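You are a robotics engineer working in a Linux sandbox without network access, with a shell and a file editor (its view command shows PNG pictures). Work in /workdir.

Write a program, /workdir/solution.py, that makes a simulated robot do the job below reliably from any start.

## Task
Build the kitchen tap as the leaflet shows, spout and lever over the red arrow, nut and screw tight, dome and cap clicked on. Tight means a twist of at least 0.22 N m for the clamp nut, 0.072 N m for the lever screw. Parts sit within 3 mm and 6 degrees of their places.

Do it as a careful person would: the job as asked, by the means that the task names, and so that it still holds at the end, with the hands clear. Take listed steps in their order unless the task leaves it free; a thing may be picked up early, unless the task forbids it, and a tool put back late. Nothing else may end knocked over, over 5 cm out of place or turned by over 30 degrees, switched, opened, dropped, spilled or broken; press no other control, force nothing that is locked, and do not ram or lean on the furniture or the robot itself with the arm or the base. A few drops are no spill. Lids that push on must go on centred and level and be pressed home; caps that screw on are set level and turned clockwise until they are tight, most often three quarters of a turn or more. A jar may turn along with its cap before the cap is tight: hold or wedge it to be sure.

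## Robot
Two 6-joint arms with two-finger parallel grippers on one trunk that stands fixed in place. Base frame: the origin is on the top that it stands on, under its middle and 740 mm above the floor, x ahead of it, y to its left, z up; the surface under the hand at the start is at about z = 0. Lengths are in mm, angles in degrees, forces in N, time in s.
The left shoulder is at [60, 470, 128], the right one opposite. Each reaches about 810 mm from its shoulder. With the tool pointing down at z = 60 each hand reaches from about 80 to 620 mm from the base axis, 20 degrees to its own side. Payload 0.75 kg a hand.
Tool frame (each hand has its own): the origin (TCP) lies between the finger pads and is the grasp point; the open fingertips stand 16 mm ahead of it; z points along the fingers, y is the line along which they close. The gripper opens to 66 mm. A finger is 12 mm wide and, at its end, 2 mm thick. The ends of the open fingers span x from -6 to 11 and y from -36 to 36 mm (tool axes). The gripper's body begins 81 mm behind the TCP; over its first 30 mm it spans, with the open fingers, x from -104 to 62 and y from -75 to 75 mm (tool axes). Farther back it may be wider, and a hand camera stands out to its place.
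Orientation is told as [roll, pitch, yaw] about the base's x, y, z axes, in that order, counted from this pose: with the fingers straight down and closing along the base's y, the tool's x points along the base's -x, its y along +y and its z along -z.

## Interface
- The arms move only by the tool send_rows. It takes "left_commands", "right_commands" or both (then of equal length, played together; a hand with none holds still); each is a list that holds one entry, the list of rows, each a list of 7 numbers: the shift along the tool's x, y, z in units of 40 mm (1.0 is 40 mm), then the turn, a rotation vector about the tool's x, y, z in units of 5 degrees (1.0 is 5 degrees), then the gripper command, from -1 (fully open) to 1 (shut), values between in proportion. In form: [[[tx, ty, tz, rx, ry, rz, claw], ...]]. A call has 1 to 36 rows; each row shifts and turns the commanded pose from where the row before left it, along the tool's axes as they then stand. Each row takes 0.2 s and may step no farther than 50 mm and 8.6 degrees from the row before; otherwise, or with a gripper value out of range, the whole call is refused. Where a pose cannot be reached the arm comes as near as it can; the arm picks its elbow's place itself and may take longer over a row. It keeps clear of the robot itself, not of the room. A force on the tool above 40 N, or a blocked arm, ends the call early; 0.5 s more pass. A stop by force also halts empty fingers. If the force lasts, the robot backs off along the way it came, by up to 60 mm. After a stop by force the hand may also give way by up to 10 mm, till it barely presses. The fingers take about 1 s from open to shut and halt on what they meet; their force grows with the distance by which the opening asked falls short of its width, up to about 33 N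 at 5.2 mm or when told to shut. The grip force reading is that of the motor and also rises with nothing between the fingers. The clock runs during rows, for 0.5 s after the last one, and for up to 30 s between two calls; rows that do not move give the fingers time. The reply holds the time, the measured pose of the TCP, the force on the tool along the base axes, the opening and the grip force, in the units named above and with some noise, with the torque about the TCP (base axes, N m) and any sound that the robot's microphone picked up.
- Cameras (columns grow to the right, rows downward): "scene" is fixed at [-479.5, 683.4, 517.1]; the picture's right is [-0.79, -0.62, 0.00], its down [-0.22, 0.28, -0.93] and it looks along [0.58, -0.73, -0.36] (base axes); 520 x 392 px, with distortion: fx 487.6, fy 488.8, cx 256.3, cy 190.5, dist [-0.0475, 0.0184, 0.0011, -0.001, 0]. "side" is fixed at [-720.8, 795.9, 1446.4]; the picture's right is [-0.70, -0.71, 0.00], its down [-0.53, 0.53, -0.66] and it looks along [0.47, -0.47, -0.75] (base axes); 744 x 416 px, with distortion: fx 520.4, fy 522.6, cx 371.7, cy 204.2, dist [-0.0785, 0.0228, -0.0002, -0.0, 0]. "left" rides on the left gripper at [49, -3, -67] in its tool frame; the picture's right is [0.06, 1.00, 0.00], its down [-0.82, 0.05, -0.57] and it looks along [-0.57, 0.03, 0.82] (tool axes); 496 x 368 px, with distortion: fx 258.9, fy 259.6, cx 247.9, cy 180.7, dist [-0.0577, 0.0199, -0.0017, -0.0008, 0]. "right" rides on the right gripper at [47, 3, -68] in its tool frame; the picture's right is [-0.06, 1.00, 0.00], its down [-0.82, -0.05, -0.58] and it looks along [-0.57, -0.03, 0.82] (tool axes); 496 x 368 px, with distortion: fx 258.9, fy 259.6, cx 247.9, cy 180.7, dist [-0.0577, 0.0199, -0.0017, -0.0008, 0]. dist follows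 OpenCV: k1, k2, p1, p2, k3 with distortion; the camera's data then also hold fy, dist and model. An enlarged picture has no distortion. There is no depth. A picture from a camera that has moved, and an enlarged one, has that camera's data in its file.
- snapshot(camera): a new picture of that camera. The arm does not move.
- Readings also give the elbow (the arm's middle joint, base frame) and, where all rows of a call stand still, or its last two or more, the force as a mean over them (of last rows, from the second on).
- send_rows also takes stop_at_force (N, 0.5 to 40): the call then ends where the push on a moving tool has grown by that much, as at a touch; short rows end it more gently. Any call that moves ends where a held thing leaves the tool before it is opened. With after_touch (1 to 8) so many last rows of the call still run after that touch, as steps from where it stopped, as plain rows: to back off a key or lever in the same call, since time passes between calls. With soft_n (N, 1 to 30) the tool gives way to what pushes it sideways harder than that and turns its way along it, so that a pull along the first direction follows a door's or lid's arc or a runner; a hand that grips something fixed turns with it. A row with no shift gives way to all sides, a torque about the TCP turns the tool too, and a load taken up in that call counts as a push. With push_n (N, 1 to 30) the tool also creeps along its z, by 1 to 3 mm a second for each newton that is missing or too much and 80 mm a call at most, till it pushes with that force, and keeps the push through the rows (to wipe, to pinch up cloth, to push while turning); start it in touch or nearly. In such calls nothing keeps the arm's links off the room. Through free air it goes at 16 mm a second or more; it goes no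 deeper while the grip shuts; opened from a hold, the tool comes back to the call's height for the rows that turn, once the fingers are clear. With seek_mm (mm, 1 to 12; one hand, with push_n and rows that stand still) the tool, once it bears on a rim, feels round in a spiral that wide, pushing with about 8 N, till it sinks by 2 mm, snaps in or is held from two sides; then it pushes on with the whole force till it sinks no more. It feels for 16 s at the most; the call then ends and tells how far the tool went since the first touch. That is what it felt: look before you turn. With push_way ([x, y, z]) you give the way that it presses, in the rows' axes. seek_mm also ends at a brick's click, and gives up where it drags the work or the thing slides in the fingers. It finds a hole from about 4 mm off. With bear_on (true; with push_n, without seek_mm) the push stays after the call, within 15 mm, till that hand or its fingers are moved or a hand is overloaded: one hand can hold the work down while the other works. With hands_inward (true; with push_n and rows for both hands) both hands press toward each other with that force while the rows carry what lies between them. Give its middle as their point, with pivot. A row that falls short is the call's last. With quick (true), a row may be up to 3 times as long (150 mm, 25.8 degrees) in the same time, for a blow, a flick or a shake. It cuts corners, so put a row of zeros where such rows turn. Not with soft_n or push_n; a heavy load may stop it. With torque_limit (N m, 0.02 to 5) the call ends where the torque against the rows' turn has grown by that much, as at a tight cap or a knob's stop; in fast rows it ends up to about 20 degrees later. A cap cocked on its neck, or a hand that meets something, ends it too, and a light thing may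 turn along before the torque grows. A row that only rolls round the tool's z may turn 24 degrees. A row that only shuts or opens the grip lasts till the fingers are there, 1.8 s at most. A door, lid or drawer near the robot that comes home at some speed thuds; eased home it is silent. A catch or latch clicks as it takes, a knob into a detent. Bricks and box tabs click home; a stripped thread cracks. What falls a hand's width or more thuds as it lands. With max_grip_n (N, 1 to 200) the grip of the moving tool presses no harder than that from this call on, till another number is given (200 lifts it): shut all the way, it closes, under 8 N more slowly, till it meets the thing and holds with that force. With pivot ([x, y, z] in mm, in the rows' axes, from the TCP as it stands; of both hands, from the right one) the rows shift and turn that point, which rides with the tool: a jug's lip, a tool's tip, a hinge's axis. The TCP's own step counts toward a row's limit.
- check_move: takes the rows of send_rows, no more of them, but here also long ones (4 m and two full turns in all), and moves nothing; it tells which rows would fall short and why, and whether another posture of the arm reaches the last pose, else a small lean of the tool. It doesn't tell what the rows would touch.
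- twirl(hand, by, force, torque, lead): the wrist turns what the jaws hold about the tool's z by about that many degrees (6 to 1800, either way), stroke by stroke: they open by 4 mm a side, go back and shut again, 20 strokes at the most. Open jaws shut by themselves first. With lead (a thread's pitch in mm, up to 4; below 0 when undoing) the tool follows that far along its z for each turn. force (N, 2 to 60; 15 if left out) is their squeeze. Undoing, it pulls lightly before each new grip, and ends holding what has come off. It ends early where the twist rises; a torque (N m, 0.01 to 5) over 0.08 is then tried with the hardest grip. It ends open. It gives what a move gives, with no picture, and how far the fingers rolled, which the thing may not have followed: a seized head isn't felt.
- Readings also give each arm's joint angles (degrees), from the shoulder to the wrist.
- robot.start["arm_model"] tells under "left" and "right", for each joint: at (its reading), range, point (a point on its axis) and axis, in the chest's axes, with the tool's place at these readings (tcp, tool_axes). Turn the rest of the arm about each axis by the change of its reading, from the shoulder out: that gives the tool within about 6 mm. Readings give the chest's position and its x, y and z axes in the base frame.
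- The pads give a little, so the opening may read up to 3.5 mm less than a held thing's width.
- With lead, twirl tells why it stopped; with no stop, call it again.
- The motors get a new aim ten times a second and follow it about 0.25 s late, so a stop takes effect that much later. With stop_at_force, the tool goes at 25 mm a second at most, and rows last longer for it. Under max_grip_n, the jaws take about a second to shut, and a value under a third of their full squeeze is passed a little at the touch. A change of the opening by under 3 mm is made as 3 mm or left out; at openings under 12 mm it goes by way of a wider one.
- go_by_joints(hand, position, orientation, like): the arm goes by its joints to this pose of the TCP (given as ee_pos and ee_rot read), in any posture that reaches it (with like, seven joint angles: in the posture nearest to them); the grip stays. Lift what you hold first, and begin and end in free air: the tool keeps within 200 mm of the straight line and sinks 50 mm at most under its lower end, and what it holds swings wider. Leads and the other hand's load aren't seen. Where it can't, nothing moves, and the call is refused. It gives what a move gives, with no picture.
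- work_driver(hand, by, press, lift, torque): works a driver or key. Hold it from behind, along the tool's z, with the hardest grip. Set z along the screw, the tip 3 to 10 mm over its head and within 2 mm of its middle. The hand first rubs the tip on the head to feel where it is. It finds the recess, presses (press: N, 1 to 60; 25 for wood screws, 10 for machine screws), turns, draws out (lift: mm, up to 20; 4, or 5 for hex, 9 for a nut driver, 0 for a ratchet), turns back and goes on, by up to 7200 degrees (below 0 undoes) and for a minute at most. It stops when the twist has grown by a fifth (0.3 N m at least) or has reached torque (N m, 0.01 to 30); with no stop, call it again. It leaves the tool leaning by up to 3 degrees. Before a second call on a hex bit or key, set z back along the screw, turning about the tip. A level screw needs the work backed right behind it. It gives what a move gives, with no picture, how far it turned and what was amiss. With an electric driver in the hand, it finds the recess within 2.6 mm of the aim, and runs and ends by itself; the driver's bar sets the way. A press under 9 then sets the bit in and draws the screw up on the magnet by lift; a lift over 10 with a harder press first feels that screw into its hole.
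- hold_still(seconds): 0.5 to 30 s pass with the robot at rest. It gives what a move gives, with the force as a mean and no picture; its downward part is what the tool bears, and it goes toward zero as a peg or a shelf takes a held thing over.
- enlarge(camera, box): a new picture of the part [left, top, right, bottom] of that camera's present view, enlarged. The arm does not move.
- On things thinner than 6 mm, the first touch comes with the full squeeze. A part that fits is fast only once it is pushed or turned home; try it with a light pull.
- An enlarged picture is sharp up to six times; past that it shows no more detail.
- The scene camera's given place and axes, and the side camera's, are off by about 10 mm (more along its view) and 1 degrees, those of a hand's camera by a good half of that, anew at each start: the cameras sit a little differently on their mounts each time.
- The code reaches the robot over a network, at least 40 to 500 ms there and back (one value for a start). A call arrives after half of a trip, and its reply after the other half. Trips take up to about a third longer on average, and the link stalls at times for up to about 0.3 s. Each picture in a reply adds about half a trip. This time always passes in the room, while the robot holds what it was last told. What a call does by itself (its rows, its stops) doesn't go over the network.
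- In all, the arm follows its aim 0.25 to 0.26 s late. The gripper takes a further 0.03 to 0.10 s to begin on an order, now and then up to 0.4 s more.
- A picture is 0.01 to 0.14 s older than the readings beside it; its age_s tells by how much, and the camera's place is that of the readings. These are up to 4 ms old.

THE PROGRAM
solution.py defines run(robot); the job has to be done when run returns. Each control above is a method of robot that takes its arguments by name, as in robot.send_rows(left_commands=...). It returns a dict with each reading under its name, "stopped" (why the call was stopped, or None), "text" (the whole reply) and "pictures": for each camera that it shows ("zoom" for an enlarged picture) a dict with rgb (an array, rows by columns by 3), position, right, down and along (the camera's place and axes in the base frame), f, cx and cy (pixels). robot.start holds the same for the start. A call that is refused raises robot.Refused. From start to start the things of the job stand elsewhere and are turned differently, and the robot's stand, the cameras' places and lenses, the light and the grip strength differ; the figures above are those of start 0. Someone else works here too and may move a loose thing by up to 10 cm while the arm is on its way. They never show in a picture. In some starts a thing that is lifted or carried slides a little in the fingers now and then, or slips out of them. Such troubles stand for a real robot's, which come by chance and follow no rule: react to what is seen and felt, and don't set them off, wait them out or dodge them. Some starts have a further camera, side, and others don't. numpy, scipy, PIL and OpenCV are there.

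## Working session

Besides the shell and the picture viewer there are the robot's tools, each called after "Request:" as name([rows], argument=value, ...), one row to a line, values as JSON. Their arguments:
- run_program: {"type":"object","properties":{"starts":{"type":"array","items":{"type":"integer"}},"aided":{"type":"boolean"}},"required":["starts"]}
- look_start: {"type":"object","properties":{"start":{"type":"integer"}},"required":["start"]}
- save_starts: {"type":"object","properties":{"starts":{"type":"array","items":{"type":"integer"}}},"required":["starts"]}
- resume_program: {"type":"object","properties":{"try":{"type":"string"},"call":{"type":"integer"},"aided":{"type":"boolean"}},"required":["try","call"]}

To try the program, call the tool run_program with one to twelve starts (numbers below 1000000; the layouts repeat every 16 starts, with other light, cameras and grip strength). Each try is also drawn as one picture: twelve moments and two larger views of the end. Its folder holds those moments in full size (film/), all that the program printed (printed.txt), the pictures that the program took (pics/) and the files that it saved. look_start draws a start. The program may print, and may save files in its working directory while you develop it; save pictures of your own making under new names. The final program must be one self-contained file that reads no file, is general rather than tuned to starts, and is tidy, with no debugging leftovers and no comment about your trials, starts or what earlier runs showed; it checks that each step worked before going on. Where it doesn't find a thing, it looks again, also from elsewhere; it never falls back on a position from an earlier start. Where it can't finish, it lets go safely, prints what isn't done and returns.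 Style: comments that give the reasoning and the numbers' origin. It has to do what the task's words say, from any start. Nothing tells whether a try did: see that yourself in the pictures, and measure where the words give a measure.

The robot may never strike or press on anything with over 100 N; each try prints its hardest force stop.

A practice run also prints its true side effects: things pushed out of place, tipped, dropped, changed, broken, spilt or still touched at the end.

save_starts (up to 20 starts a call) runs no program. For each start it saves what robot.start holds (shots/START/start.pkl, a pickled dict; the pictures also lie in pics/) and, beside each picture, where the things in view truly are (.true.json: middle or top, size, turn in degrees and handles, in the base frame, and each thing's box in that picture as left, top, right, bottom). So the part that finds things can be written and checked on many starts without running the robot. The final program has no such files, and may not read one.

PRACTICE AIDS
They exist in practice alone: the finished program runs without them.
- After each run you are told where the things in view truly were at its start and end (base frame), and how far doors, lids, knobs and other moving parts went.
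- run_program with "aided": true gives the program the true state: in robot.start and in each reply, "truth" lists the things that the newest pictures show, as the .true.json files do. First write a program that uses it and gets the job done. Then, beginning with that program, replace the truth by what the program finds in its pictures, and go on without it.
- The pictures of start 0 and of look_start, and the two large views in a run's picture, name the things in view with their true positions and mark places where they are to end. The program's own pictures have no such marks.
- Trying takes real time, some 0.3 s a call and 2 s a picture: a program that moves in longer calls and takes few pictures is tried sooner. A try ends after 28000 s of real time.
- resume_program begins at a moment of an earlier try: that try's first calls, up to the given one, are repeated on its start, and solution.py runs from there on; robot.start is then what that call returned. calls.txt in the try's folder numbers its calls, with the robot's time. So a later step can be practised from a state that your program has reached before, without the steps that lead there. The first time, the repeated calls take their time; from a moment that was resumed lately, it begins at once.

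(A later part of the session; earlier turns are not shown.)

```bash
cd /workdir && cat src/46_parts.py src/50_calib.py
```

```text
# ---------------------------------------------------------------- the parts

class Prism:
    """A piece of a part, upright in its own frame: round (a radius) or flat-sided (corners).

    edges names those that show well. A chrome wall mirrors the bench, so its foot does not.
    """

    def __init__(self, section, low, high, edges, mix=ANY, hole=False, frame=np.eye(4)):
        self.low, self.high, self.edges, self.mix, self.hole, self.frame = low, high, edges, mix, hole, frame
        self.radius = section if np.isscalar(section) else None
        self.corners = compass(np.arange(0, 360, 15)) * section if self.radius else section
        sides = np.roll(self.corners, -1, 0) - self.corners
        self.normals = unit(np.cross(sides, Z))
        if self.radius:
            angles = np.linspace(0, 360, 20 + 4 * int(section / 3), endpoint=False)
            self.rim = compass(angles) * section, compass(angles + 90), compass(angles)
        else:
            counts = np.clip(np.linalg.norm(sides, axis=1) / 3, 4, 40).astype(int)
            which, part = np.array([(k, (i + 0.5) / n) for k, n in enumerate(counts) for i in range(n)]).T
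            which = which.astype(int)
            self.rim = self.corners[which] + sides[which] * part[:, None], unit(sides)[which], self.normals[which]

    @property
    def hull(self):
        return apply(self.frame, np.vstack([self.corners + Z * self.low, self.corners + Z * self.high]))

    def skin(self):
        """Points all over its wall and top."""
        heights = np.linspace(self.low, self.high, 2 + int((self.high - self.low) / 4))
        return apply(self.frame, np.vstack([self.rim[0] + Z * height for height in heights]
                                           + [self.rim[0] * share + Z * self.high for share in np.arange(0, 1, 0.125)]))

    def holds(self, points):
        """Which points are inside; a margin of 0.15 mm keeps an edge from hiding itself."""
        local, margin = apply(inv(self.frame), points), -0.15 if self.hole else 0.15
        inside = (local[:, 2] > self.low + margin) & (local[:, 2] < self.high - margin)
        if self.radius:
            inside &= local[:, 0] ** 2 + local[:, 1] ** 2 < (self.radius - margin) ** 2
        else:
            inside[inside] = (local[inside] @ self.normals.T < (self.corners * self.normals).sum(1) - margin).all(1)
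        return inside

    def outline(self, eye):
        eye, outline = apply(inv(self.frame), eye), Outline()
        points, along, outward = self.rim
        for name, height, facing in (("top", self.high, eye[2] > self.high), ("foot", self.low, eye[2] < self.low)):
            if name in self.edges:
                side = -outward if self.hole else outward
                between_faces = (((eye - points) * side).sum(1) > 0) == facing
                outline.add(points + Z * height, along, side, np.where(between_faces[:, None], ANY, self.mix))
        if "sides" in self.edges:
            count = int(np.clip((self.high - self.low) / min(2.5, (self.radius or 9) / 2.5), 4, 24))
            if self.radius:
                outline.flanks(self.radius, self.low, self.high, eye, self.mix, count)
            else:
                facing = ((eye - self.corners) * self.normals).sum(1) > 0
                for corner in self.corners[facing != np.roll(facing, 1)]:
                    outline.line(corner + Z * self.low, corner + Z * self.high, corner - self.corners.mean(0),
                                 self.mix, count)
        outline.rows[:, :3] = outline.rows[:, :3] @ self.frame[:3, :3].T
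        outline.rows[:, 0] += self.frame[:3, 3]
        return outline


def box(back, front, side):
    return np.array([(front, side, 0), (back, side, 0), (back, -side, 0), (front, -side, 0)], float)


def twelve_sided(radius):
    return compass(np.arange(15, 360, 30)) * radius


SIGHT_STEPS = np.r_[0.6, np.arange(1.5, 30, 1.5), np.arange(30, 120, 3)]


class Part:
    """A part in the frame it has on the tap: the origin under its hub, x along the arrow."""

    def __init__(self, name, pieces, seat, entry, grip, yaws=range(0, 360, 15), period=0, detail=0.25, rests=((0, 0),)):
        self.name, self.pieces = name, pieces
        self.seat, self.entry = seat, entry  # the origin's height when home, and where it first meets the tap
        self.span, self.waist, self.bite = grip  # its width and height where gripped; how far the tips reach past
        self.yaws = yaws  # the turns at which it can be gripped
        self.period = period  # the turn after which it looks the same again; 0 for a round part
        self.detail = detail  # mm to a pixel for fitting it
        self.rests = [shift(Z * height) @ turn(Y * tilt) for height, tilt in rests]  # how it can lie on the bench
        self.solids = [piece.hull for piece in pieces if not piece.hole]
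        self.corners = np.vstack(self.solids)
        self.skin = np.vstack([piece.skin() for piece in pieces if not piece.hole])
        self.skin = self.skin[np.unique(np.round(self.skin / 3), axis=0, return_index=True)[1]]

    def holds(self, points):
        inside = np.zeros(len(points), bool)
        for piece in self.pieces:
            inside[piece.holds(points)] = not piece.hole
        return inside

    def hides(self, points, eye):
        sight = points[:, None] + unit(eye - points)[:, None] * SIGHT_STEPS[:, None]
        return self.holds(sight.reshape(-1, 3)).reshape(sight.shape[:2]).any(1)

    def outline(self, eye):
        outline = Outline()
        outline.rows = np.concatenate([piece.outline(eye).rows for piece in self.pieces if piece.edges])
        return outline.keep(~self.hides(outline.points, eye))


BODY = Prism(BODY_RADIUS, SLAB_TOP, BODY_TOP, "")
SLAB = Prism(box(SLAB_BACK, SLAB_FRONT, SLAB_SIDE), 0, SLAB_TOP, "")
BASE_RING = Part("base ring", [
    Prism(28.0, 0, 10, "top"), Prism(22.6, 9.4, 10, "top", hole=True), Prism(21.45, 0, 9.15, "top", hole=True),
], seat=50, entry=124, grip=(54, 7, 4.5))
SPOUT = Part("spout", [
    Prism(25.9, 0, 48, "top"), Prism(9, 30, 185, "sides", frame=shift(Z * 16) @ turn(Y * 72)),
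    Prism(10, 52, 80, "", frame=shift(X * 181)), Prism(21.3, 0, 48, "top", hole=True),
], seat=59, entry=124, grip=(50, 45, 3.5), yaws=(90, 270), period=360, detail=0.35, rests=((6.3, 14), (0, 0)))
SLIP_RING = Part("slip ring", [
    Prism(26.0, 0, 5, "top foot"), Prism(21.4, 0, 5, "top", hole=True),
], seat=107, entry=124, grip=(50, 4.5, 3.5), rests=((0, 0), (12, 0)))
CARTRIDGE = Part("cartridge", [
    Prism(17.5, 0, 33.5, "top foot sides"), Prism(12.1, 33.5, 48, "top foot sides"),
    Prism(box(-4.75, 4.75, 4.75), 48, 66, "top foot sides", YELLOW),
    Prism(box(-20.5, -17, 3), 23, 33, "top foot sides", RED),
], seat=91, entry=124, grip=(24, 42, 5), period=360)
NUT = Part("clamp nut", [
    Prism(twelve_sided(24.4), 0, 14, "top foot sides", YELLOW), Prism(twelve_sided(13.35), 0, 14, "top", hole=True),
], seat=115, entry=124, grip=(47, 8, 5), yaws=range(0, 360, 30), period=30)
DOME = Part("dome", [
    Prism(27.9, 0, 17.9, "top"), Prism(24.8, 17, 23, "top"), Prism(14.3, 0, 25, "top", hole=True),
], seat=111.5, entry=129, grip=(54, 13, 5))
LEVER = Part("lever", [
    Prism(18.5, 0, 16.5, ""), Prism(17.6, 16, 18, "top"), Prism(box(17, 84.7, 8), 7, 13, "top"),
    Prism(box(17, 82.2, 5.6), 12, 15.5, "top"), Prism(2.8, 0, 18, "top", hole=True),
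], seat=144, entry=157, grip=(37, 10, 5), yaws=(0, 30, 150, 180, 210, 330), period=360, rests=((1.9, 6), (0, 0)))
SCREW = Part("screw", [
    Prism(4.3, 0, 3, "foot sides"), Prism(3.55, 2.8, 4.1, "top"), Prism(2.5, -13.3, 0, "sides"),
    Prism(1.85, -14, -13.3, "foot"),
], seat=162, entry=171, grip=(8.6, 1.5, 2.6), yaws=(0, 12, -12), detail=0.16, rests=((4.2, 80),))
CAP = Part("cap", [Prism(10.95, 0, 8.5, "top foot sides")], seat=162, entry=166, grip=(22, 6.5, 4), detail=0.18)
PARTS = [BASE_RING, SPOUT, SLIP_RING, CARTRIDGE, NUT, DOME, LEVER, SCREW, CAP]  # in the leaflet's order


def before(part):
    return PARTS[:PARTS.index(part)]


def built_on(part):
    """The part together with what is on the tap before it, which hides some of its edges."""
    under = [(BODY, 0)] + [(piece, other.seat) for other in before(part) for piece in other.pieces if not piece.hole]
    whole = copy.copy(part)
    whole.pieces = part.pieces + [Prism(piece.radius or piece.corners, piece.low, piece.high, "",
                                        frame=shift(Z * (seat - part.seat)) @ piece.frame) for piece, seat in under]
    return whole


def fit_part(view, part, guesses, reach, spread):
    """The pose near any of the guesses at which the part's outline best matches the picture."""
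    coarse, fine = (Overlay(v, v.camera, part.outline, v.fingers(part))
                    for v in (view.reduced(guesses[0][:3, 3], part.detail * k) for k in (3, 1)))
    starts = sorted((coarse.slide(T, reach) + (T,) for T in guesses), key=lambda start: -start[1])[:3]
    fits = [refine([fine], refine([coarse], T, guess, spread, (3, 2)).pose, guess, spread) for T, _, guess in starts]
    return max(fits + [refine([fine], guesses[0], guesses[0], spread)], key=worth)


def worth(fit):
    return fit.count * fit.share


def fit_on_tap(view, part, home):
    """The part's pose on the tap, where it may have stuck at any height above its seat."""
    rises = np.arange(-2, min(part.entry - part.seat, 30) + 4, 2)
    turns = [turn(Z * yaw) @ turn(Y * droop) for yaw in (range(-12, 13, 4) if part.period else (0,))
             for droop in ((0, 4) if part is LEVER else (0,))]  # the lever droops till its screw is tight
    guesses = [shift(Z * rise) @ home @ turned for rise in rises for turned in turns]
    return fit_part(view, built_on(part), [home] + guesses, 1.5, [3, 3, 10, 1, 1, 3])


# ---------------------------------------------------------------- calibration

def colour_masks(view):
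    """Where a picture is brass-yellow and where it is red, by ratios, which the light changes little."""
    r, g, b = view.smooth().transpose(2, 0, 1) + 4
    return (b < 0.55 * r) & (b < 0.66 * g) & (g > 0.6 * r), (g < 0.56 * r) & (b < 0.62 * r) & (b > 0.72 * g)


def fit_stand(view, expected, reach):
    """The stand's pose as this view has it, sought within reach (mm) of the expected one."""
    camera = view.camera
    middle = apply(expected, Z * SLAB_TOP)
    scale = np.linalg.norm(middle - camera[:3, 3]) / view.f
    span = int(reach / scale) + 1
    found = [np.pad(mask.astype(np.float32), span) for mask in colour_masks(view)]
    overlay = Overlay(view, camera, stand_outline, view.fingers())
    starts = []
    for roll in (-8, -4, 0, 4, 8):  # the wrist's zero errors also turn the picture
        T = shift(middle) @ turn(unit(middle - camera[:3, 3]) * roll) @ shift(-middle) @ expected
        drawn = [view.mask_of([apply(inv(camera) @ T, solid)]).astype(np.float32) for solid in (BODY.hull, ARROW)]
        votes = sum(cv2.matchTemplate(a, b - 0.6 * cv2.blur(b, (31, 31)), cv2.TM_CCORR) / (b.sum() + 300)
                    for a, b in zip(found, drawn))
        _, score, _, best = cv2.minMaxLoc(votes)
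        starts.append((score, shift(camera[:3, :2] @ (np.array(best) - span) * scale) @ T))
    starts = [T for _, T in sorted(starts, key=lambda s: -s[0])[:2]]
    fits = [refine([overlay], T, T, [4] * 3 + [15] * 3, (12, 9, 6, 4, 3, 2, 1.5)) for T in starts]
    return max(fits, key=lambda fit: fit.count)


def spot_stand(view):
    """The stand's pose if this picture shows it: a red patch of the arrow's size (400 mm2) beside brass."""
    masks = colour_masks(view)
    _, _, stats, middles = cv2.connectedComponentsWithStats(masks[1].astype(np.uint8))
    for area, middle in zip(stats[1:, cv2.CC_STAT_AREA], view.on_level(middles[1:], SLAB_TOP)):
        depth = apply(inv(view.camera), middle)[2]
        if 150 < area * (depth / view.f) ** 2 < 800 and depth < 600:
            def likeness(T):
                drawn = [view.mask_of([apply(inv(view.camera) @ T, solid)]) for solid in (BODY.hull, ARROW)]
                return sum((a * b).sum() / (b.sum() + 20) for a, b in zip(masks, drawn))

            guess = max((shift(middle) @ turn(Z * yaw) @ shift(-ARROW.mean(0)) for yaw in range(0, 360, 10)),
                        key=likeness)
            if likeness(guess) > 1 and convincing(fit := fit_stand(view, guess, 20)):
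                return fit.pose
    return None


def convincing(fit):
    return fit.share > 0.7 and fit.count > 70


def fit_fingers(view, reach):
    """The tool's pose in the camera's frame, from the two fingertips."""
    overlay = Overlay(view, np.eye(4), lambda eye: finger_outline(view.width), np.zeros(view.rgb.shape[:2]))
    expected = inv(view.arm.mount)
    starts = [overlay.slide(shift(Z * depth) @ expected, reach) for depth in range(-reach, reach + 1, 2)]
    starts = [T for T, _ in sorted(starts, key=lambda s: -s[1])[:4]]
    fits = [refine([overlay], T, expected, [0.6] * 3 + [12] * 3, (5, 3, 2, 1.5)) for T in starts]
    return max(fits, key=lambda fit: fit.count)


class Calibration:
    """Finds both arms' errors and the stand's pose from all sightings of the stand and of the fingers."""

    def __init__(self, arms, stand):
        self.arms, self.stand = arms, stand
        self.sightings = []

    def note(self, arm, q, in_camera, information, floor):
        """floor is the error (degrees, mm) left however sharp the picture is: gear play and flex."""
        doubt = np.linalg.inv(information + 1e-4 * np.eye(6)) + np.diag(np.repeat(floor, 3) ** 2)
        self.sightings.append((arm, q, in_camera, np.linalg.cholesky(np.linalg.inv(doubt)).T))

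    def add_stand(self, view, reach):
        fit = fit_stand(view, self.stand, reach)
        good = convincing(fit)
        if good:
            self.note(view.arm, view.q, inv(view.camera) @ fit.pose, fit.information, (0.08, 0.25))
            self.solve()
        return good

    def add_fingers(self, view, reach):
        fit = fit_fingers(view, reach)
        good = fit.share > 0.8 and fit.count > 65
        if good:
            self.note(view.arm, None, fit.pose, fit.information, (0.15, 0.1))
            self.solve()
        return good

    def adopt(self, x):
        self.stand = pose(rot(Z * x[2]), (x[0], x[1], 0))
        for arm, errors in zip(self.arms, x[3:].reshape(2, -1)):
            arm.set_errors(errors)

    def misses(self, x):
        self.adopt(x)
        result = []
        for arm, q, in_camera, weight in self.sightings:
            expected = inv(arm.mount) if q is None else inv(arm.tool_at(q) @ arm.mount) @ self.stand
            result.append(weight @ to_six(inv(in_camera) @ expected))
        return np.concatenate(result)

    def solve(self):
        x = np.concatenate([self.stand[:2, 3], [heading(self.stand)]] + [arm.errors for arm in self.arms])
        prior = np.diag(np.r_[0, 0, 0, np.tile(ERROR_SPREAD ** -2, 2)])
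        for tolerance in (300, 20, 4):  # first let a new sighting pull, then discount any that disagrees
            miss, slope = jacobian(self.misses, x, 0.01)
            weights = np.repeat(1 / (1 + (miss.reshape(-1, 6) ** 2).sum(1) / tolerance ** 2), 6)
            x = x - np.linalg.solve(slope.T * weights @ slope + prior + 1e-6 * np.eye(len(x)),
                                    slope.T @ (weights * miss) + prior @ x)
        self.adopt(x)
```

```bash
cd /workdir && cat src/60_room.py src/70_cell.py src/75_survey.py
```

```text
# ---------------------------------------------------------------- keeping clear of things

@functools.lru_cache(None)
def hand_balls(opening):
    """The hand as balls (x, y, z, radius); those far from the tips are padded, since they stray more."""
    balls = [(55, 0, -75, 18), (35, 0, -80, 14), (-50, 0, -125, 22), (-100, 12, -127, 36), (-100, -12, -127, 36)]
    balls += [(0, y, -97, 24) for y in range(-60, 61, 20)] + [(0, 0, z, 42) for z in (-125, -160, -200)]
    for back in (1, 4, 8, 13, 19, 27, 37, 49, 62, 76):
        (far, inner, z), _, (near, outer, _), _ = finger_section(opening, back)
        near, half = near + 0.13 * back, (outer - inner) / 2
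        for x in np.linspace(far + half, near - half, 4):
            balls += [(x, side * (inner + half), z, half + 0.07 * back) for side in (1, -1)]
    return np.array(balls, float)


def arm_balls(arm, q, opening, load=None):
    """Centres and radii of balls round the forearm, the hand and the points that it carries."""
    links = arm.chain.links(q + arm.zeros)
    elbow, wrist = (apply(arm.base @ links[k], arm.chain.points[k]) for k in (2, 4))
    balls = hand_balls(round(opening))
    if load is not None:
        balls = np.vstack([balls, np.c_[load, np.ones(len(load))]])
    centres = apply(arm.base @ links[-1] @ arm.chain.tool, balls[:, :3])
    return np.vstack([centres, np.linspace(elbow, wrist, 10)]), np.r_[balls[:, 3], np.full(10, 38)]


def load_of(part, held):
    return None if part is None else apply(held, part.skin[::max(1, len(part.skin) // 150)])


class Room:
    """Everything that an arm must not touch, as a cloud of points over the bench."""

    def __init__(self, cloud):
        self.tree = cKDTree(cloud)

    def distance(self, points, limit=80):
        return np.minimum(self.tree.query(points, distance_upper_bound=limit)[0], limit)

    def gap(self, arm, q, opening, load=None, bench=True):
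        centres, radii = arm_balls(arm, q, opening, load)
        free = self.distance(centres) - radii
        above = (centres[:, 2] - radii)[bench | (radii > 6)]  # fingertips have to come down to the bench
        return min(free.min(), above.min())

    def gap_along(self, arm, path, load):
        gaps = []
        for a, b in zip(path, path[1:]):
            count = 2 + int(np.abs(b - a) @ [10, 10, 8, 4, 4, 2] / 25)  # mm that the hand moves per degree
            gaps += [self.gap(arm, q, arm.width, load) for q in np.linspace(a, b, count)]
        return min(gaps)

    def route(self, arm, end):
        """Up, across and down, at the lowest height that leaves room for the arm's 20 mm of play."""
        load, routes = load_of(arm.part, arm.held), []
        for height in (0, 110, 160, 210, 250, 290, 330, 380):
            up, down = raised(arm, arm.q, height), raised(arm, end, height)[::-1]
            gap = min(self.gap_along(arm, [up[-1], down[0]], load),
                      self.gap_along(arm, [arm.q] + up, load) + 22, self.gap_along(arm, down + [end], load) + 22)
            routes.append((gap - height / 100, up[1:] + down))
            if gap > 22:
                return routes[-1][1]
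        gap, path = max(routes, key=lambda route: route[0])
        if gap < 4:
            raise Trouble(f"the {arm.side} arm has no clear way")
        return path


def raised(arm, q, height, step=40):
    """Joint angles from q up to a height: straight up while that is in reach, then by the shoulder."""
    path = [q]
    while len(path) < 12 and (T := arm.tool_at(path[-1]))[2, 3] < height - 5:
        rise = min(step, height - T[2, 3])
        q = arm.solve(shift(Z * rise) @ T)
        path.append(path[-1] - SHOULDER * rise / 9 if q is None else q)
    return path


def effort(a, b):
    """Roughly the seconds between two postures."""
    return (np.abs(a - b) * [1.6, 1.6, 1.3, 1, 1, 1]).max() / 36


def attitude(yaw, pitch=0.0):
    """Fingers down, turned by yaw; a positive pitch swings them towards the camera's side."""
    return turn(Z * yaw) @ DOWN @ turn(Y * pitch)


def viewpoints(arm, target, distances, pitches):
    """Postures that have the target in the upper half of the picture, where the fingers never are."""
    for distance, pitch, yaw in itertools.product(distances, pitches, range(0, 360, 15)):
        sight = apply(arm.mount, distance * unit(np.array([0, -0.2, 1])))
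        q = arm.solve(shift(target) @ attitude(yaw, pitch) @ shift(-sight), spare=6)
        if q is not None and q[2] > 30 and abs(q[3]) < 80:
            yield q


# ---------------------------------------------------------------- the two arms on their bench

def grid(xs, ys, zs):
    return np.stack(np.meshgrid(xs, ys, zs, indexing="ij"), -1).reshape(-1, 3).astype(float)


def robot_cloud(arms):
    """The post in the middle, which leans backwards, and the arms' feet."""
    pieces = [Prism(52, 0, 50, ""), Prism(40, 50, 120, ""), Prism(22, 0, 500, "", frame=shift(Z * 100) @ turn(Y * -15))]
    for arm in arms:
        foot = shift(arm.chain.shoulder * [1, 1, 0])
        pieces += [Prism(radius, 0, height, "", frame=foot) for radius, height in ((108, 8), (68, 85), (55, 170))]
    return np.vstack([piece.skin()[::2] for piece in pieces])


class Cell:
    """What is known of the bench, and how the arms get about on it."""

    def __init__(self, robot):
        self.robot = robot
        self.arms = [Arm(robot, "left"), Arm(robot, "right")]
        self.body = robot_cloud(self.arms)
        # Until the bench has been seen, the hands stay as high as they start, and higher over its far end.
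        ys = np.arange(-600, 600, 20)
        self.clutter = np.vstack([grid(np.arange(0, 520, 20), ys, 215), grid(np.arange(520, 800, 20), ys, 270)])
        self.calibration = None
        self.places, self.last_seen = {}, {}  # the pose of each part found; where a missing one was
        self.overviews, self.details = [], []

    @property
    def stand(self):
        return self.calibration.stand

    def nearest(self, place):
        return sorted(self.arms, key=lambda arm: np.linalg.norm(arm.chain.shoulder - place))

    def other(self, arm):
        return self.arms[arm is self.arms[0]]

    def home(self, part):
        return self.stand @ shift(Z * part.seat)

    def room(self, but=None, built=(), at_tap=False):
        """What is in the way, but for one part; with some parts as if built on, or without the tap's column."""
        places = self.places | {part: self.home(part) for part in built}
        cloud = np.vstack([self.body, self.clutter] + [apply(T, p.skin) for p, T in places.items() if p is not but])
        if self.calibration:
            cloud = np.vstack([cloud] + [apply(self.stand, piece.skin()) for piece in (SLAB, BODY)])
        if at_tap:
            cloud = cloud[np.linalg.norm(cloud[:, :2] - self.stand[:2, 3], axis=1) > np.where(cloud[:, 2] > 52, 31, 60)]
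        return Room(cloud)

    def park(self, arm):
        """Fold an arm up in front of its own shoulder, out of the other one's way."""
        parked = np.array([8.0, -22, 0, 0, 0, 0]) + [0, 0, 95, 0, 100, 0]
        if np.abs(arm.q - parked)[:3].max() > 8:
            arm.follow(self.room().route(arm, parked))

    def travel(self, arm, q):
        if arm.tool_at(q)[1, 3] * np.sign(arm.chain.shoulder[1]) < 380:
            self.park(self.other(arm))
        arm.follow(self.room().route(arm, q))

    def clear_viewpoints(self, arm, target, distances, pitches):
        """Viewpoints with room for the arm and a free line of sight, the nearest first."""
        room, load = self.room(), load_of(arm.part, arm.held)
        for q in sorted(viewpoints(arm, target, distances, pitches), key=lambda q: effort(q, arm.q)):
            if room.gap(arm, q, arm.width, load) > 25:
                yield q

    def scan(self, arm, spots):
        """Pictures from high over these spots: one whole, and four enlarged enough to show a screw."""
        for spot in spots:
            q = next(self.clear_viewpoints(arm, np.r_[spot, 0], (365, 400), (24, 16)), None)
            if q is not None:
                self.travel(arm, q)
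                self.overviews.append(arm.picture((0, 0), (1, 1)))
                for corner in itertools.product((0.07, 0.47), (0.0, 0.40)):
                    self.details.append(arm.picture(corner, np.add(corner, 0.46)))

    def find_stand(self):
        for view in self.overviews:
            found = spot_stand(view)
            if found is not None:
                self.calibration = Calibration(self.arms, pose(rot(Z * heading(found)), found[:3, 3] * [1, 1, 0]))
                self.calibration.add_stand(view, 30)
                return
        raise Trouble("the stand with the tap body is nowhere in sight")

    def calibrate(self, arm, distances, pitches, count):
        """Look at the stand from postures as unlike each other as can be."""
        options = np.array(list(self.clear_viewpoints(arm, apply(self.stand, Z * 80), distances, pitches)))
        chosen = [arm.q]
        for _ in range(min(count, len(options))):
            apart = np.linalg.norm((options[:, None] - chosen) * [3, 2, 1.5, 1, 1.5, 0.6], axis=2).min(1)
            chosen.append(options[apart.argmax()])
        good = 0
        for q in sorted(chosen[1:], key=lambda q: q[5] * -np.sign(arm.q[5])):
            self.travel(arm, q)
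            view = arm.look(apply(self.stand, np.vstack([SLAB.hull[4:], BODY.hull])), 25 if good < 2 else 8)
            good += self.calibration.add_stand(view, 70 if good < 3 else 20)
        return good

    def get_bearings(self):
        for arm in self.arms:
            arm.resync()
        for arm in self.arms:
            self.scan(arm, np.array([(400, 110), (190, 90), (130, 260), (390, 320)]) * [1, np.sign(arm.chain.shoulder[1])])
        self.find_stand()
        for arm in self.arms[::-1]:
            any(self.calibration.add_fingers(view, 36) for view in self.overviews if view.arm is arm)
            for _ in range(4):
                if self.calibration.add_fingers(arm.look(apply(arm.tool, finger_outline(arm.width).points), 4), 8):
                    break
                self.calibrate(arm, (300, 360), (-10, 10, 30), 1)
            self.calibrate(arm, (280, 340, 400), (-15, 0, 15, 30), 6)


# ---------------------------------------------------------------- finding the parts

LYING = [0.7, 0.7, 10, 10, 10, 1.5]  # how far a part on the bench may be from a guess: degrees, then mm


def same_way(part, T, like):
    """Of the poses in which the part looks the same as in T, the one turned most like the other."""
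    angle = swing(T[:3, 2], T[:3, 0], like[:3, 0])
    return T @ turn(Z * (angle - (wrap(angle, part.period) if part.period else 0)))


class Survey(Cell):

    @property
    def fitter(self):
        """Only the nearer arm reaches the top of the tap with its fingers upright."""
        return self.nearest(self.stand[:3, 3])[0]

    def relook(self, arm, part):
        """Fit a part afresh from where the arm is."""
        T = self.places[part]
        view = arm.look(apply(T, part.corners), 10)
        guesses = [shift(Z * rise) @ T @ turn(Z * yaw) for yaw in ((0, 10, 20) if part is NUT else (0,))
                   for rise in ((0,) if part is SCREW else (0, -3, 3))]  # a screw is too small to show its distance
        fit = fit_part(view, part, guesses, 10, LYING)
        if fit.share < 0.5:
            self.last_seen[part] = self.places.pop(part)[:3, 3]
            raise Trouble(f"the {part.name} is not where it was")
        self.places[part] = same_way(part, fit.pose, T)
```

```bash
cd /workdir && cat src/80_handling.py src/90_job.py
```

```text
# ---------------------------------------------------------------- taking parts and putting them down

HOVER = 45  # from this far above its grip, the hand's camera sees a part whole, above the fingers
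HELD = np.array([4, 4, 4, 2, 2, 2])  # how far a part may settle in the fingers: degrees, then mm


def grip_on(part, yaw, pitch):
    """The tool's pose in the part's frame. What gets turned is held near the tool's axis."""
    aside = 0.7 if part in (NUT, SCREW) else TIP[0]
    return shift(Z * part.waist) @ attitude(yaw, pitch) @ shift((-aside, 0, part.bite - TIP[2]))


def pitches_for(part, T, to_fit):
    """How the fingers may slant against the axis of a part that lies at T."""
    if lean(T) > 45:  # to stand it upright, the hand leans one way at the bench and the other way at the tap
        return (-42, -47) if to_fit else np.array([0, 12, -12, 24, -24, 36, -36]) - lean(T)
    return (0, 12, -12, 24, -24) if not to_fit else (0, 10, -10) if part is SPOUT else (0,)


class Handling(Survey):

    def opening_for(self, part):
        return min(FULL_OPENING, part.span + (10 if part is SCREW else 14))

    def grips(self, arm, part, T, room, to_fit):
        """The ways in which an arm can take a part lying at T, the roomiest first."""
        turns = list(itertools.product(part.yaws, pitches_for(part, T, to_fit)))
        if part is SCREW and not to_fit:
            turns += [(yaw + 180, -pitch) for yaw, pitch in turns]
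        options = []
        for yaw, pitch in turns:
            grip = grip_on(part, yaw, pitch)
            path = [arm.solve(shift(Z * rise) @ T @ grip, spare=5) for rise in (0, 20, HOVER)]
            if all(q is not None and abs(q[3]) < 80 for q in path):
                gap = min(room.gap(arm, q, self.opening_for(part), bench=False) for q in path)
                if gap > 1:
                    slant = 4 * abs(pitch) if to_fit else lean(T @ grip @ DOWN)
                    awkward = slant / 4 + 30 * abs((T @ grip)[2, 1]) + max(0, 40 - path[-1][2]) / 4
                    options.append((awkward + effort(arm.q, path[-1]) / 2 - min(gap, 14), len(options), grip))
        return [grip for _, _, grip in sorted(options)]

    def ways_to(self, arm, part, held, T, rise, period, room):
        """Poses like T, but for turns that don't matter, to which the arm can lower a part that it holds so."""
        options = []
        for yaw in range(0, 360, period or 15):
            goal = shift(T[:3, 3]) @ turn(Z * yaw) @ pose(T[:3, :3])
            path = [arm.solve(shift(Z * height) @ goal @ inv(held), spare=6) for height in (0, rise)]
            if all(q is not None and abs(q[3]) < 80 for q in path):
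                load = load_of(part, held) if T[2, 3] < SLAB_TOP else None
                gap = min(room.gap(arm, q, self.opening_for(part), load, bench=False) for q in path)
                if gap > 6:
                    awkward = abs(path[0][5]) / 30 + abs(path[0][3]) / 15 + max(0, 45 - path[-1][2]) / 4
                    options.append((awkward - min(gap, 20), yaw, goal))
        return [goal for _, _, goal in sorted(options)]

    def level_with_top(self, part):
        """The part's height when its underside is level with the top of the tap as built before it."""
        tops = [other.seat + other.corners[:, 2].max() for other in before(part) if other is not SPOUT]
        return max(tops + [BODY_TOP]) - part.corners[:, 2].min()

    def ways_home(self, part, held):
        rise = self.level_with_top(part) + 10 - part.seat
        return self.ways_to(self.fitter, part, held, self.home(part), rise, part.period, self.room(part, at_tap=True))

    def fitting_grip(self, part, T, room):
        """A grip by which the part can go straight from T onto the tap, or None."""
        grips = self.grips(self.fitter, part, T, room, True)[:8]
        return next((grip for grip in grips if self.ways_home(part, inv(grip))), None)

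    def free_spots(self, arm, room, later):
        """Bare places on the bench that this arm shares with the fitting one, the roomiest first."""
        spots = grid(np.arange(90, 560, 10), np.arange(-400, 400, 10), 0)
        far = np.max([np.linalg.norm((spots - a.chain.shoulder)[:, :2], axis=1) for a in (arm, self.fitter)], 0)
        spots, far = spots[(far > 200) & (far < 570)], far[(far > 200) & (far < 570)]
        worth = sum(r.distance(spots + Z * 10, 60) + r.distance(spots + Z * 130, 110) / 2 for r in (room, later))
        worth -= far.clip(480) / 3 + np.linalg.norm(spots - self.stand[:3, 3], axis=1) / 20
        while len(spots):
            best = spots[worth.argmax()]
            yield best
            apart = np.linalg.norm(spots - best, axis=1) > 35
            spots, worth = spots[apart], worth[apart]

    def staging_place(self, arm, part, held):
        """Where an arm that holds the part so can leave it for the fitting arm, or None."""
        room, later = self.room(part), self.room(part, before(part))
        for spot in itertools.islice(self.free_spots(arm, room, later), 12):
            goals = self.ways_to(arm, part, held, shift(spot) @ part.rests[0], HOVER, 0, room)
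            for goal in goals[:1 if len(part.yaws) > 6 else None]:
                if self.fitting_grip(part, goal, later) is not None:
                    return goal
        return None

    def plan_to_bring(self, part):
        T, room = self.places[part], self.room(part)
        for arm in self.nearest(T[:3, 3]):
            for grip in self.grips(arm, part, T, room, False)[:5]:
                if (goal := self.staging_place(arm, part, inv(grip))) is not None:
                    return arm, grip, goal
        raise Trouble(f"the {part.name} lies where neither hand can take it")

    def bring(self, part):
        """Move a part to where the fitting arm can take it in the way that it has to go on."""
        arm, grip, goal = self.plan_to_bring(part)
        self.take(arm, part, grip)
        self.set_down(arm, goal)

    def close_on(self, arm, part, grip):
        """Come down round a part from above it and shut the fingers."""
        T = self.places[part]
        arm.settle(shift(Z * min(part.corners[:, 2].max(), 48)) @ shift(Z * (8 - part.waist)) @ T @ grip, across=1.0)
        left = arm.sink(shift(Z * 0.5) @ T @ grip, TIP, 5, TOUCH)
        if left > part.bite:
            raise Trouble(f"the fingers do not get down round the {part.name}")
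        arm.grip(0, max_grip_n=200)
        held = inv(arm.tool) @ self.places.pop(part)
        arm.part, arm.held, arm.slipped = part, shift(-Y * apply(held, Z * part.waist)[1]) @ held, False

    def take(self, arm, part, grip):
        arm.opening = self.opening_for(part)
        self.travel(arm, arm.solve(shift(Z * HOVER) @ self.places[part] @ grip))
        self.relook(arm, part)
        self.close_on(arm, part, grip)
        arm.lift(35)
        self.check_hold(arm)

    def check_hold(self, arm):
        """Measure how the part sits in the fingers; it may have slid or swung. Tells whether that showed."""
        part, T = arm.part, arm.tool @ arm.held
        if not arm.holding:
            raise Trouble(f"the {part.name} is not in the fingers")
        view = arm.look(apply(T, part.corners), 8)
        fit = fit_part(view, part, [T], 6, HELD / (2.5 if part is SCREW else 1))
        if fit.share < 0.7:
            pivot = arm.tool @ shift(TIP - Z * part.bite)
            guesses = [pivot @ turn(Y * angle) @ inv(pivot) @ T for angle in range(-40, 41, 8)]
            moved = fit_part(view, part, guesses, 12, HELD)
            fit = moved if moved.share > 0.6 and worth(moved) > 1.4 * worth(fit) else fit
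        sure = fit.share > 0.5 and fit.count > 25
        if sure:
            arm.held = inv(arm.tool) @ same_way(part, fit.pose, T)
        return sure

    def let_go(self, arm, rise=45):
        part = arm.part
        self.places[part], arm.part = arm.tool @ arm.held, None
        arm.relax()
        arm.grip(self.opening_for(part))
        arm.lift(rise)

    def set_down(self, arm, goal):
        part = arm.part
        self.hover(arm, goal @ inv(arm.held), 35)
        self.check_hold(arm)
        arm.settle(shift(Z * 5) @ goal @ inv(arm.held), arm.held[:3, 3], across=3)
        if arm.sink(shift(-Z) @ goal @ inv(arm.held), arm.held[:3, 3], 2, TOUCH - 1) > 5:
            raise Trouble(f"the {part.name} does not get down to the bench")
        self.let_go(arm)
        self.places[part] = shift((self.places[part] - goal)[:3, 3] * [1, 1, 0]) @ goal

    def hover(self, arm, T, rise):
        """Go to above a pose, with the shoulder so far back that it need only come forward from there."""
        high, low = arm.solve(shift(Z * rise) @ T, 0), arm.solve(T, 0)
        if high is None or low is None:
            raise Trouble(f"the {arm.side} arm cannot get there")
        high[1] = min(high[1], low[1])
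        self.travel(arm, high)


# ---------------------------------------------------------------- building the tap

# Tightening: the torque aimed at (half as much again as the task asks), the grip for running the
# thread down, which slips before it can strip it, and the height of the fingertips meanwhile.
Thread = collections.namedtuple("Thread", "torque squeeze tips leeway")
THREADS = {NUT: Thread(0.34, 10, 122, 7), SCREW: Thread(0.115, 15, 163.6, 2.5)}
PUSH_HOME = 31  # push fits take up to 25 N, and friction adds to the reading


class Job(Handling):

    def __init__(self, robot):
        super().__init__(robot)
        self.done = []

    def on_tap(self, part):
        T = self.places.get(part)
        return T is not None and np.linalg.norm((T - self.stand)[:2, 3]) < 5 and T[2, 3] > SLAB_TOP - 3

    def make_room(self, part):
        """Move a part now if the tap, once built that far, would keep both hands from it."""
        later = self.room(part, before(part))
        if part in self.places and not any(self.grips(arm, part, self.places[part], later, False) for arm in self.arms):
            self.locate(part)
            self.bring(part)

    def fetch(self, part):
        self.locate(part)
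        for _ in range(3):
            grip = self.fitting_grip(part, self.places[part], self.room(part))
            if grip is not None:
                return self.take(self.fitter, part, grip)
            self.bring(part)
        raise Trouble(f"the {part.name} cannot be taken in the way that it has to go on")

    def put_on(self, part):
        arm, top, foot = self.fitter, self.level_with_top(part), Z * part.corners[:, 2].min()
        goals = self.ways_home(part, arm.held)
        if not goals:
            raise Trouble(f"the {part.name} cannot go on as it is held")

        def lower(height, step, force):
            arm.sink(at(height), apply(arm.held, foot), step, force)
            return (arm.tool @ arm.held)[2, 3] - height

        def at(height):
            return shift(aside + Z * (height - part.seat)) @ goals[0] @ inv(arm.held)

        for miss in (0, 0, 0.8, -0.8, 0, 1.5, -1.5):  # a single camera is least sure of distance
            aside = np.zeros(3)
            self.hover(arm, at(top - 10), 24)
            sure = self.check_hold(arm)
            arm.settle(at(top + 9), apply(arm.held, foot), across=1.0, tries=5)
            if not (self.check_hold(arm) or sure):
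                raise Trouble(f"the {part.name} sits askew in the fingers")
            aside = miss * unit((self.stand - arm.tool @ arm.mount)[:3, 3] * [1, 1, 0]) + self.hole_offset(part)
            if top > part.entry + 10:
                lower(part.entry + 7, 4, TOUCH)
            if lower(part.entry - 5, 1.5, TOUCH) < 3 or part is CAP:
                break
            arm.relax()
            arm.lift(top + 10 - (arm.tool @ arm.held)[2, 3])
        else:
            raise Trouble(f"the {part.name} does not find its way on")
        arm.heard = ""
        force = PUSH_HOME if part is CARTRIDGE else TOUCH + 2
        lower(part.seat + 5, 2 if part is SCREW else 5, force)
        lower(part.seat - 2, 2, force)
        if part in (DOME, CAP):
            arm.press(apply(arm.held, foot), PUSH_HOME)
        self.let_go(arm, 20 if part in THREADS else 45)

    def hole_offset(self, part):
        """The lever has play on its stem, so its hole is looked for, in one picture with the screw."""
        if part is not SCREW:
            return np.zeros(3)
        view = self.fitter.look(self.home(SCREW)[:3, 3], 22)
        fit = fit_part(view, LEVER, [self.places[LEVER]], 3, [2, 2, 1, 1.5, 1.5, 1])
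        offset = (apply(fit.pose, Z * (SCREW.seat - LEVER.seat)) - self.stand[:3, 3]) * [1, 1, 0]
        return offset.clip(-2, 2) * (fit.share > 0.6)

    def straddle(self, part, T):
        """Bring the open fingers down round a part on the tap, unless they are there already."""
        arm, middle = self.fitter, TIP * Z
        arm.opening = self.opening_for(part)
        for _ in range(4):
            move, twist = arm.miss(T, middle)
            if math.hypot(*move[:2]) > 1.3 or move[2] > THREADS[part].leeway or np.linalg.norm(twist) > 3:
                if apply(arm.tool, middle)[2] < T[2, 3]:
                    arm.lift(12)
                self.hover(arm, T, max(16, LEVER.entry + 24 - T[2, 3]))
                arm.settle(shift(Z * 16) @ T, middle, across=1.0, tries=6)
                arm.sink(shift(Z * 5) @ T, middle, 3, TOUCH)
            if arm.sink(T, middle, 1.5, TOUCH) < 1.5 and math.hypot(*arm.miss(T, middle)[0][:2]) < 1.3:
                return
        raise Trouble(f"the fingers do not get round the {part.name}")

    def tighten(self, part):
        """Turn the nut or the screw in strokes of the wrist, till the wrist feels the torque."""
        arm, thread = self.fitter, THREADS[part]
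        flats = heading(self.places[part])
        starts = [shift(self.stand[:3, 3] + Z * (thread.tips + TIP[2])) @ attitude(flats + yaw)
                  for yaw in range(0, 360, part.period or 5)]
        start = max((T for T in starts if arm.solve(T, 6) is not None), key=lambda T: arm.solve(T)[5], default=None)
        if start is None:
            raise Trouble(f"the {part.name} is out of reach")
        for _ in range(20):
            self.straddle(part, start)
            wound = arm.aim[5]
            arm.grip(0, max_grip_n=thread.squeeze)
            if abs(arm.width - part.span) > 3.5:
                raise Trouble(f"the {part.name} is not between the fingers")
            stiff = arm.roll(arm.aim[5] + 140, 15, torque_limit=thread.torque / 2) or arm.twist > thread.torque / 2
            tight = stiff and self.pull_tight(thread.torque)
            arm.grip(self.opening_for(part), max_grip_n=200)
            if tight:
                return arm.lift(45)
            arm.roll(arm.aim[5] - wound)
        raise Trouble(f"the {part.name} turns but does not get tight")

    def pull_tight(self, torque):
        """With the full grip, turn on in small steps till three readings running show the torque."""
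        arm, felt = self.fitter, []
        arm.grip(0, max_grip_n=200)
        for _ in range(24):
            felt.append(arm.twist)
            if len(felt) > 2 and np.mean(felt[-3:]) > torque:
                return True
            arm.roll(np.clip((1.15 * torque - felt[-1]) / 0.3, 0, 1))  # the wrist gives 0.2 N m a degree
        return False

    def measure(self, part):
        """Look at the tap from the side, where heights show, for the part's pose on it."""
        arm, home = self.fitter, self.home(part)
        for q in itertools.islice(self.clear_viewpoints(arm, home[:3, 3], (200,), (-25,)), 0, 9, 4):
            self.travel(arm, q)
            fit = fit_on_tap(arm.look(apply(home, part.corners), 12), part, home)
            if fit.share > 0.4:
                self.places[part] = same_way(part, fit.pose, home)
                return inv(home) @ self.places[part]
        self.last_seen[part] = self.places.pop(part)[:3, 3]
        raise Trouble(f"the {part.name} is not on the tap")

    def install(self, part):
        if not self.on_tap(part):
            if self.fitter.part is not part:
                self.fetch(part)
            self.put_on(part)
        if part in THREADS:
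            self.tighten(part)
        self.measure(part)
        self.done.append(part)

    def recover(self):
        """After trouble: empty hands go up and open; what is still held goes back on the bench."""
        for arm in self.arms:
            if arm.part and not arm.holding:
                self.last_seen[arm.part], arm.part = arm.tool[:3, 3], None
            if arm.tool[2, 3] < 220:
                arm.relax()
                if not arm.part:
                    arm.grip(arm.width + 10)
                arm.lift(50)
            if arm.part:
                goal = self.staging_place(arm, arm.part, arm.held)
                if goal is None:
                    raise Trouble(f"there is no place to put the {arm.part.name} down")
                self.set_down(arm, goal)

    def persist(self, step, part, tries=8):
        for attempt in range(tries):
            try:
                if attempt:
                    self.recover()
                return step(part)
            except Trouble as trouble:
                last = trouble
        raise last

    def build(self):
        self.get_bearings()
        self.survey()
        self.calibrate(self.other(self.fitter), (190, 230), (0, 15, 30), 3)
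        self.calibrate(self.fitter, (170, 200), (-30, -12, 6, 24), 6)
        for part in PARTS:
            self.persist(self.make_room, part)
        for part in PARTS:
            self.persist(self.install, part)
```

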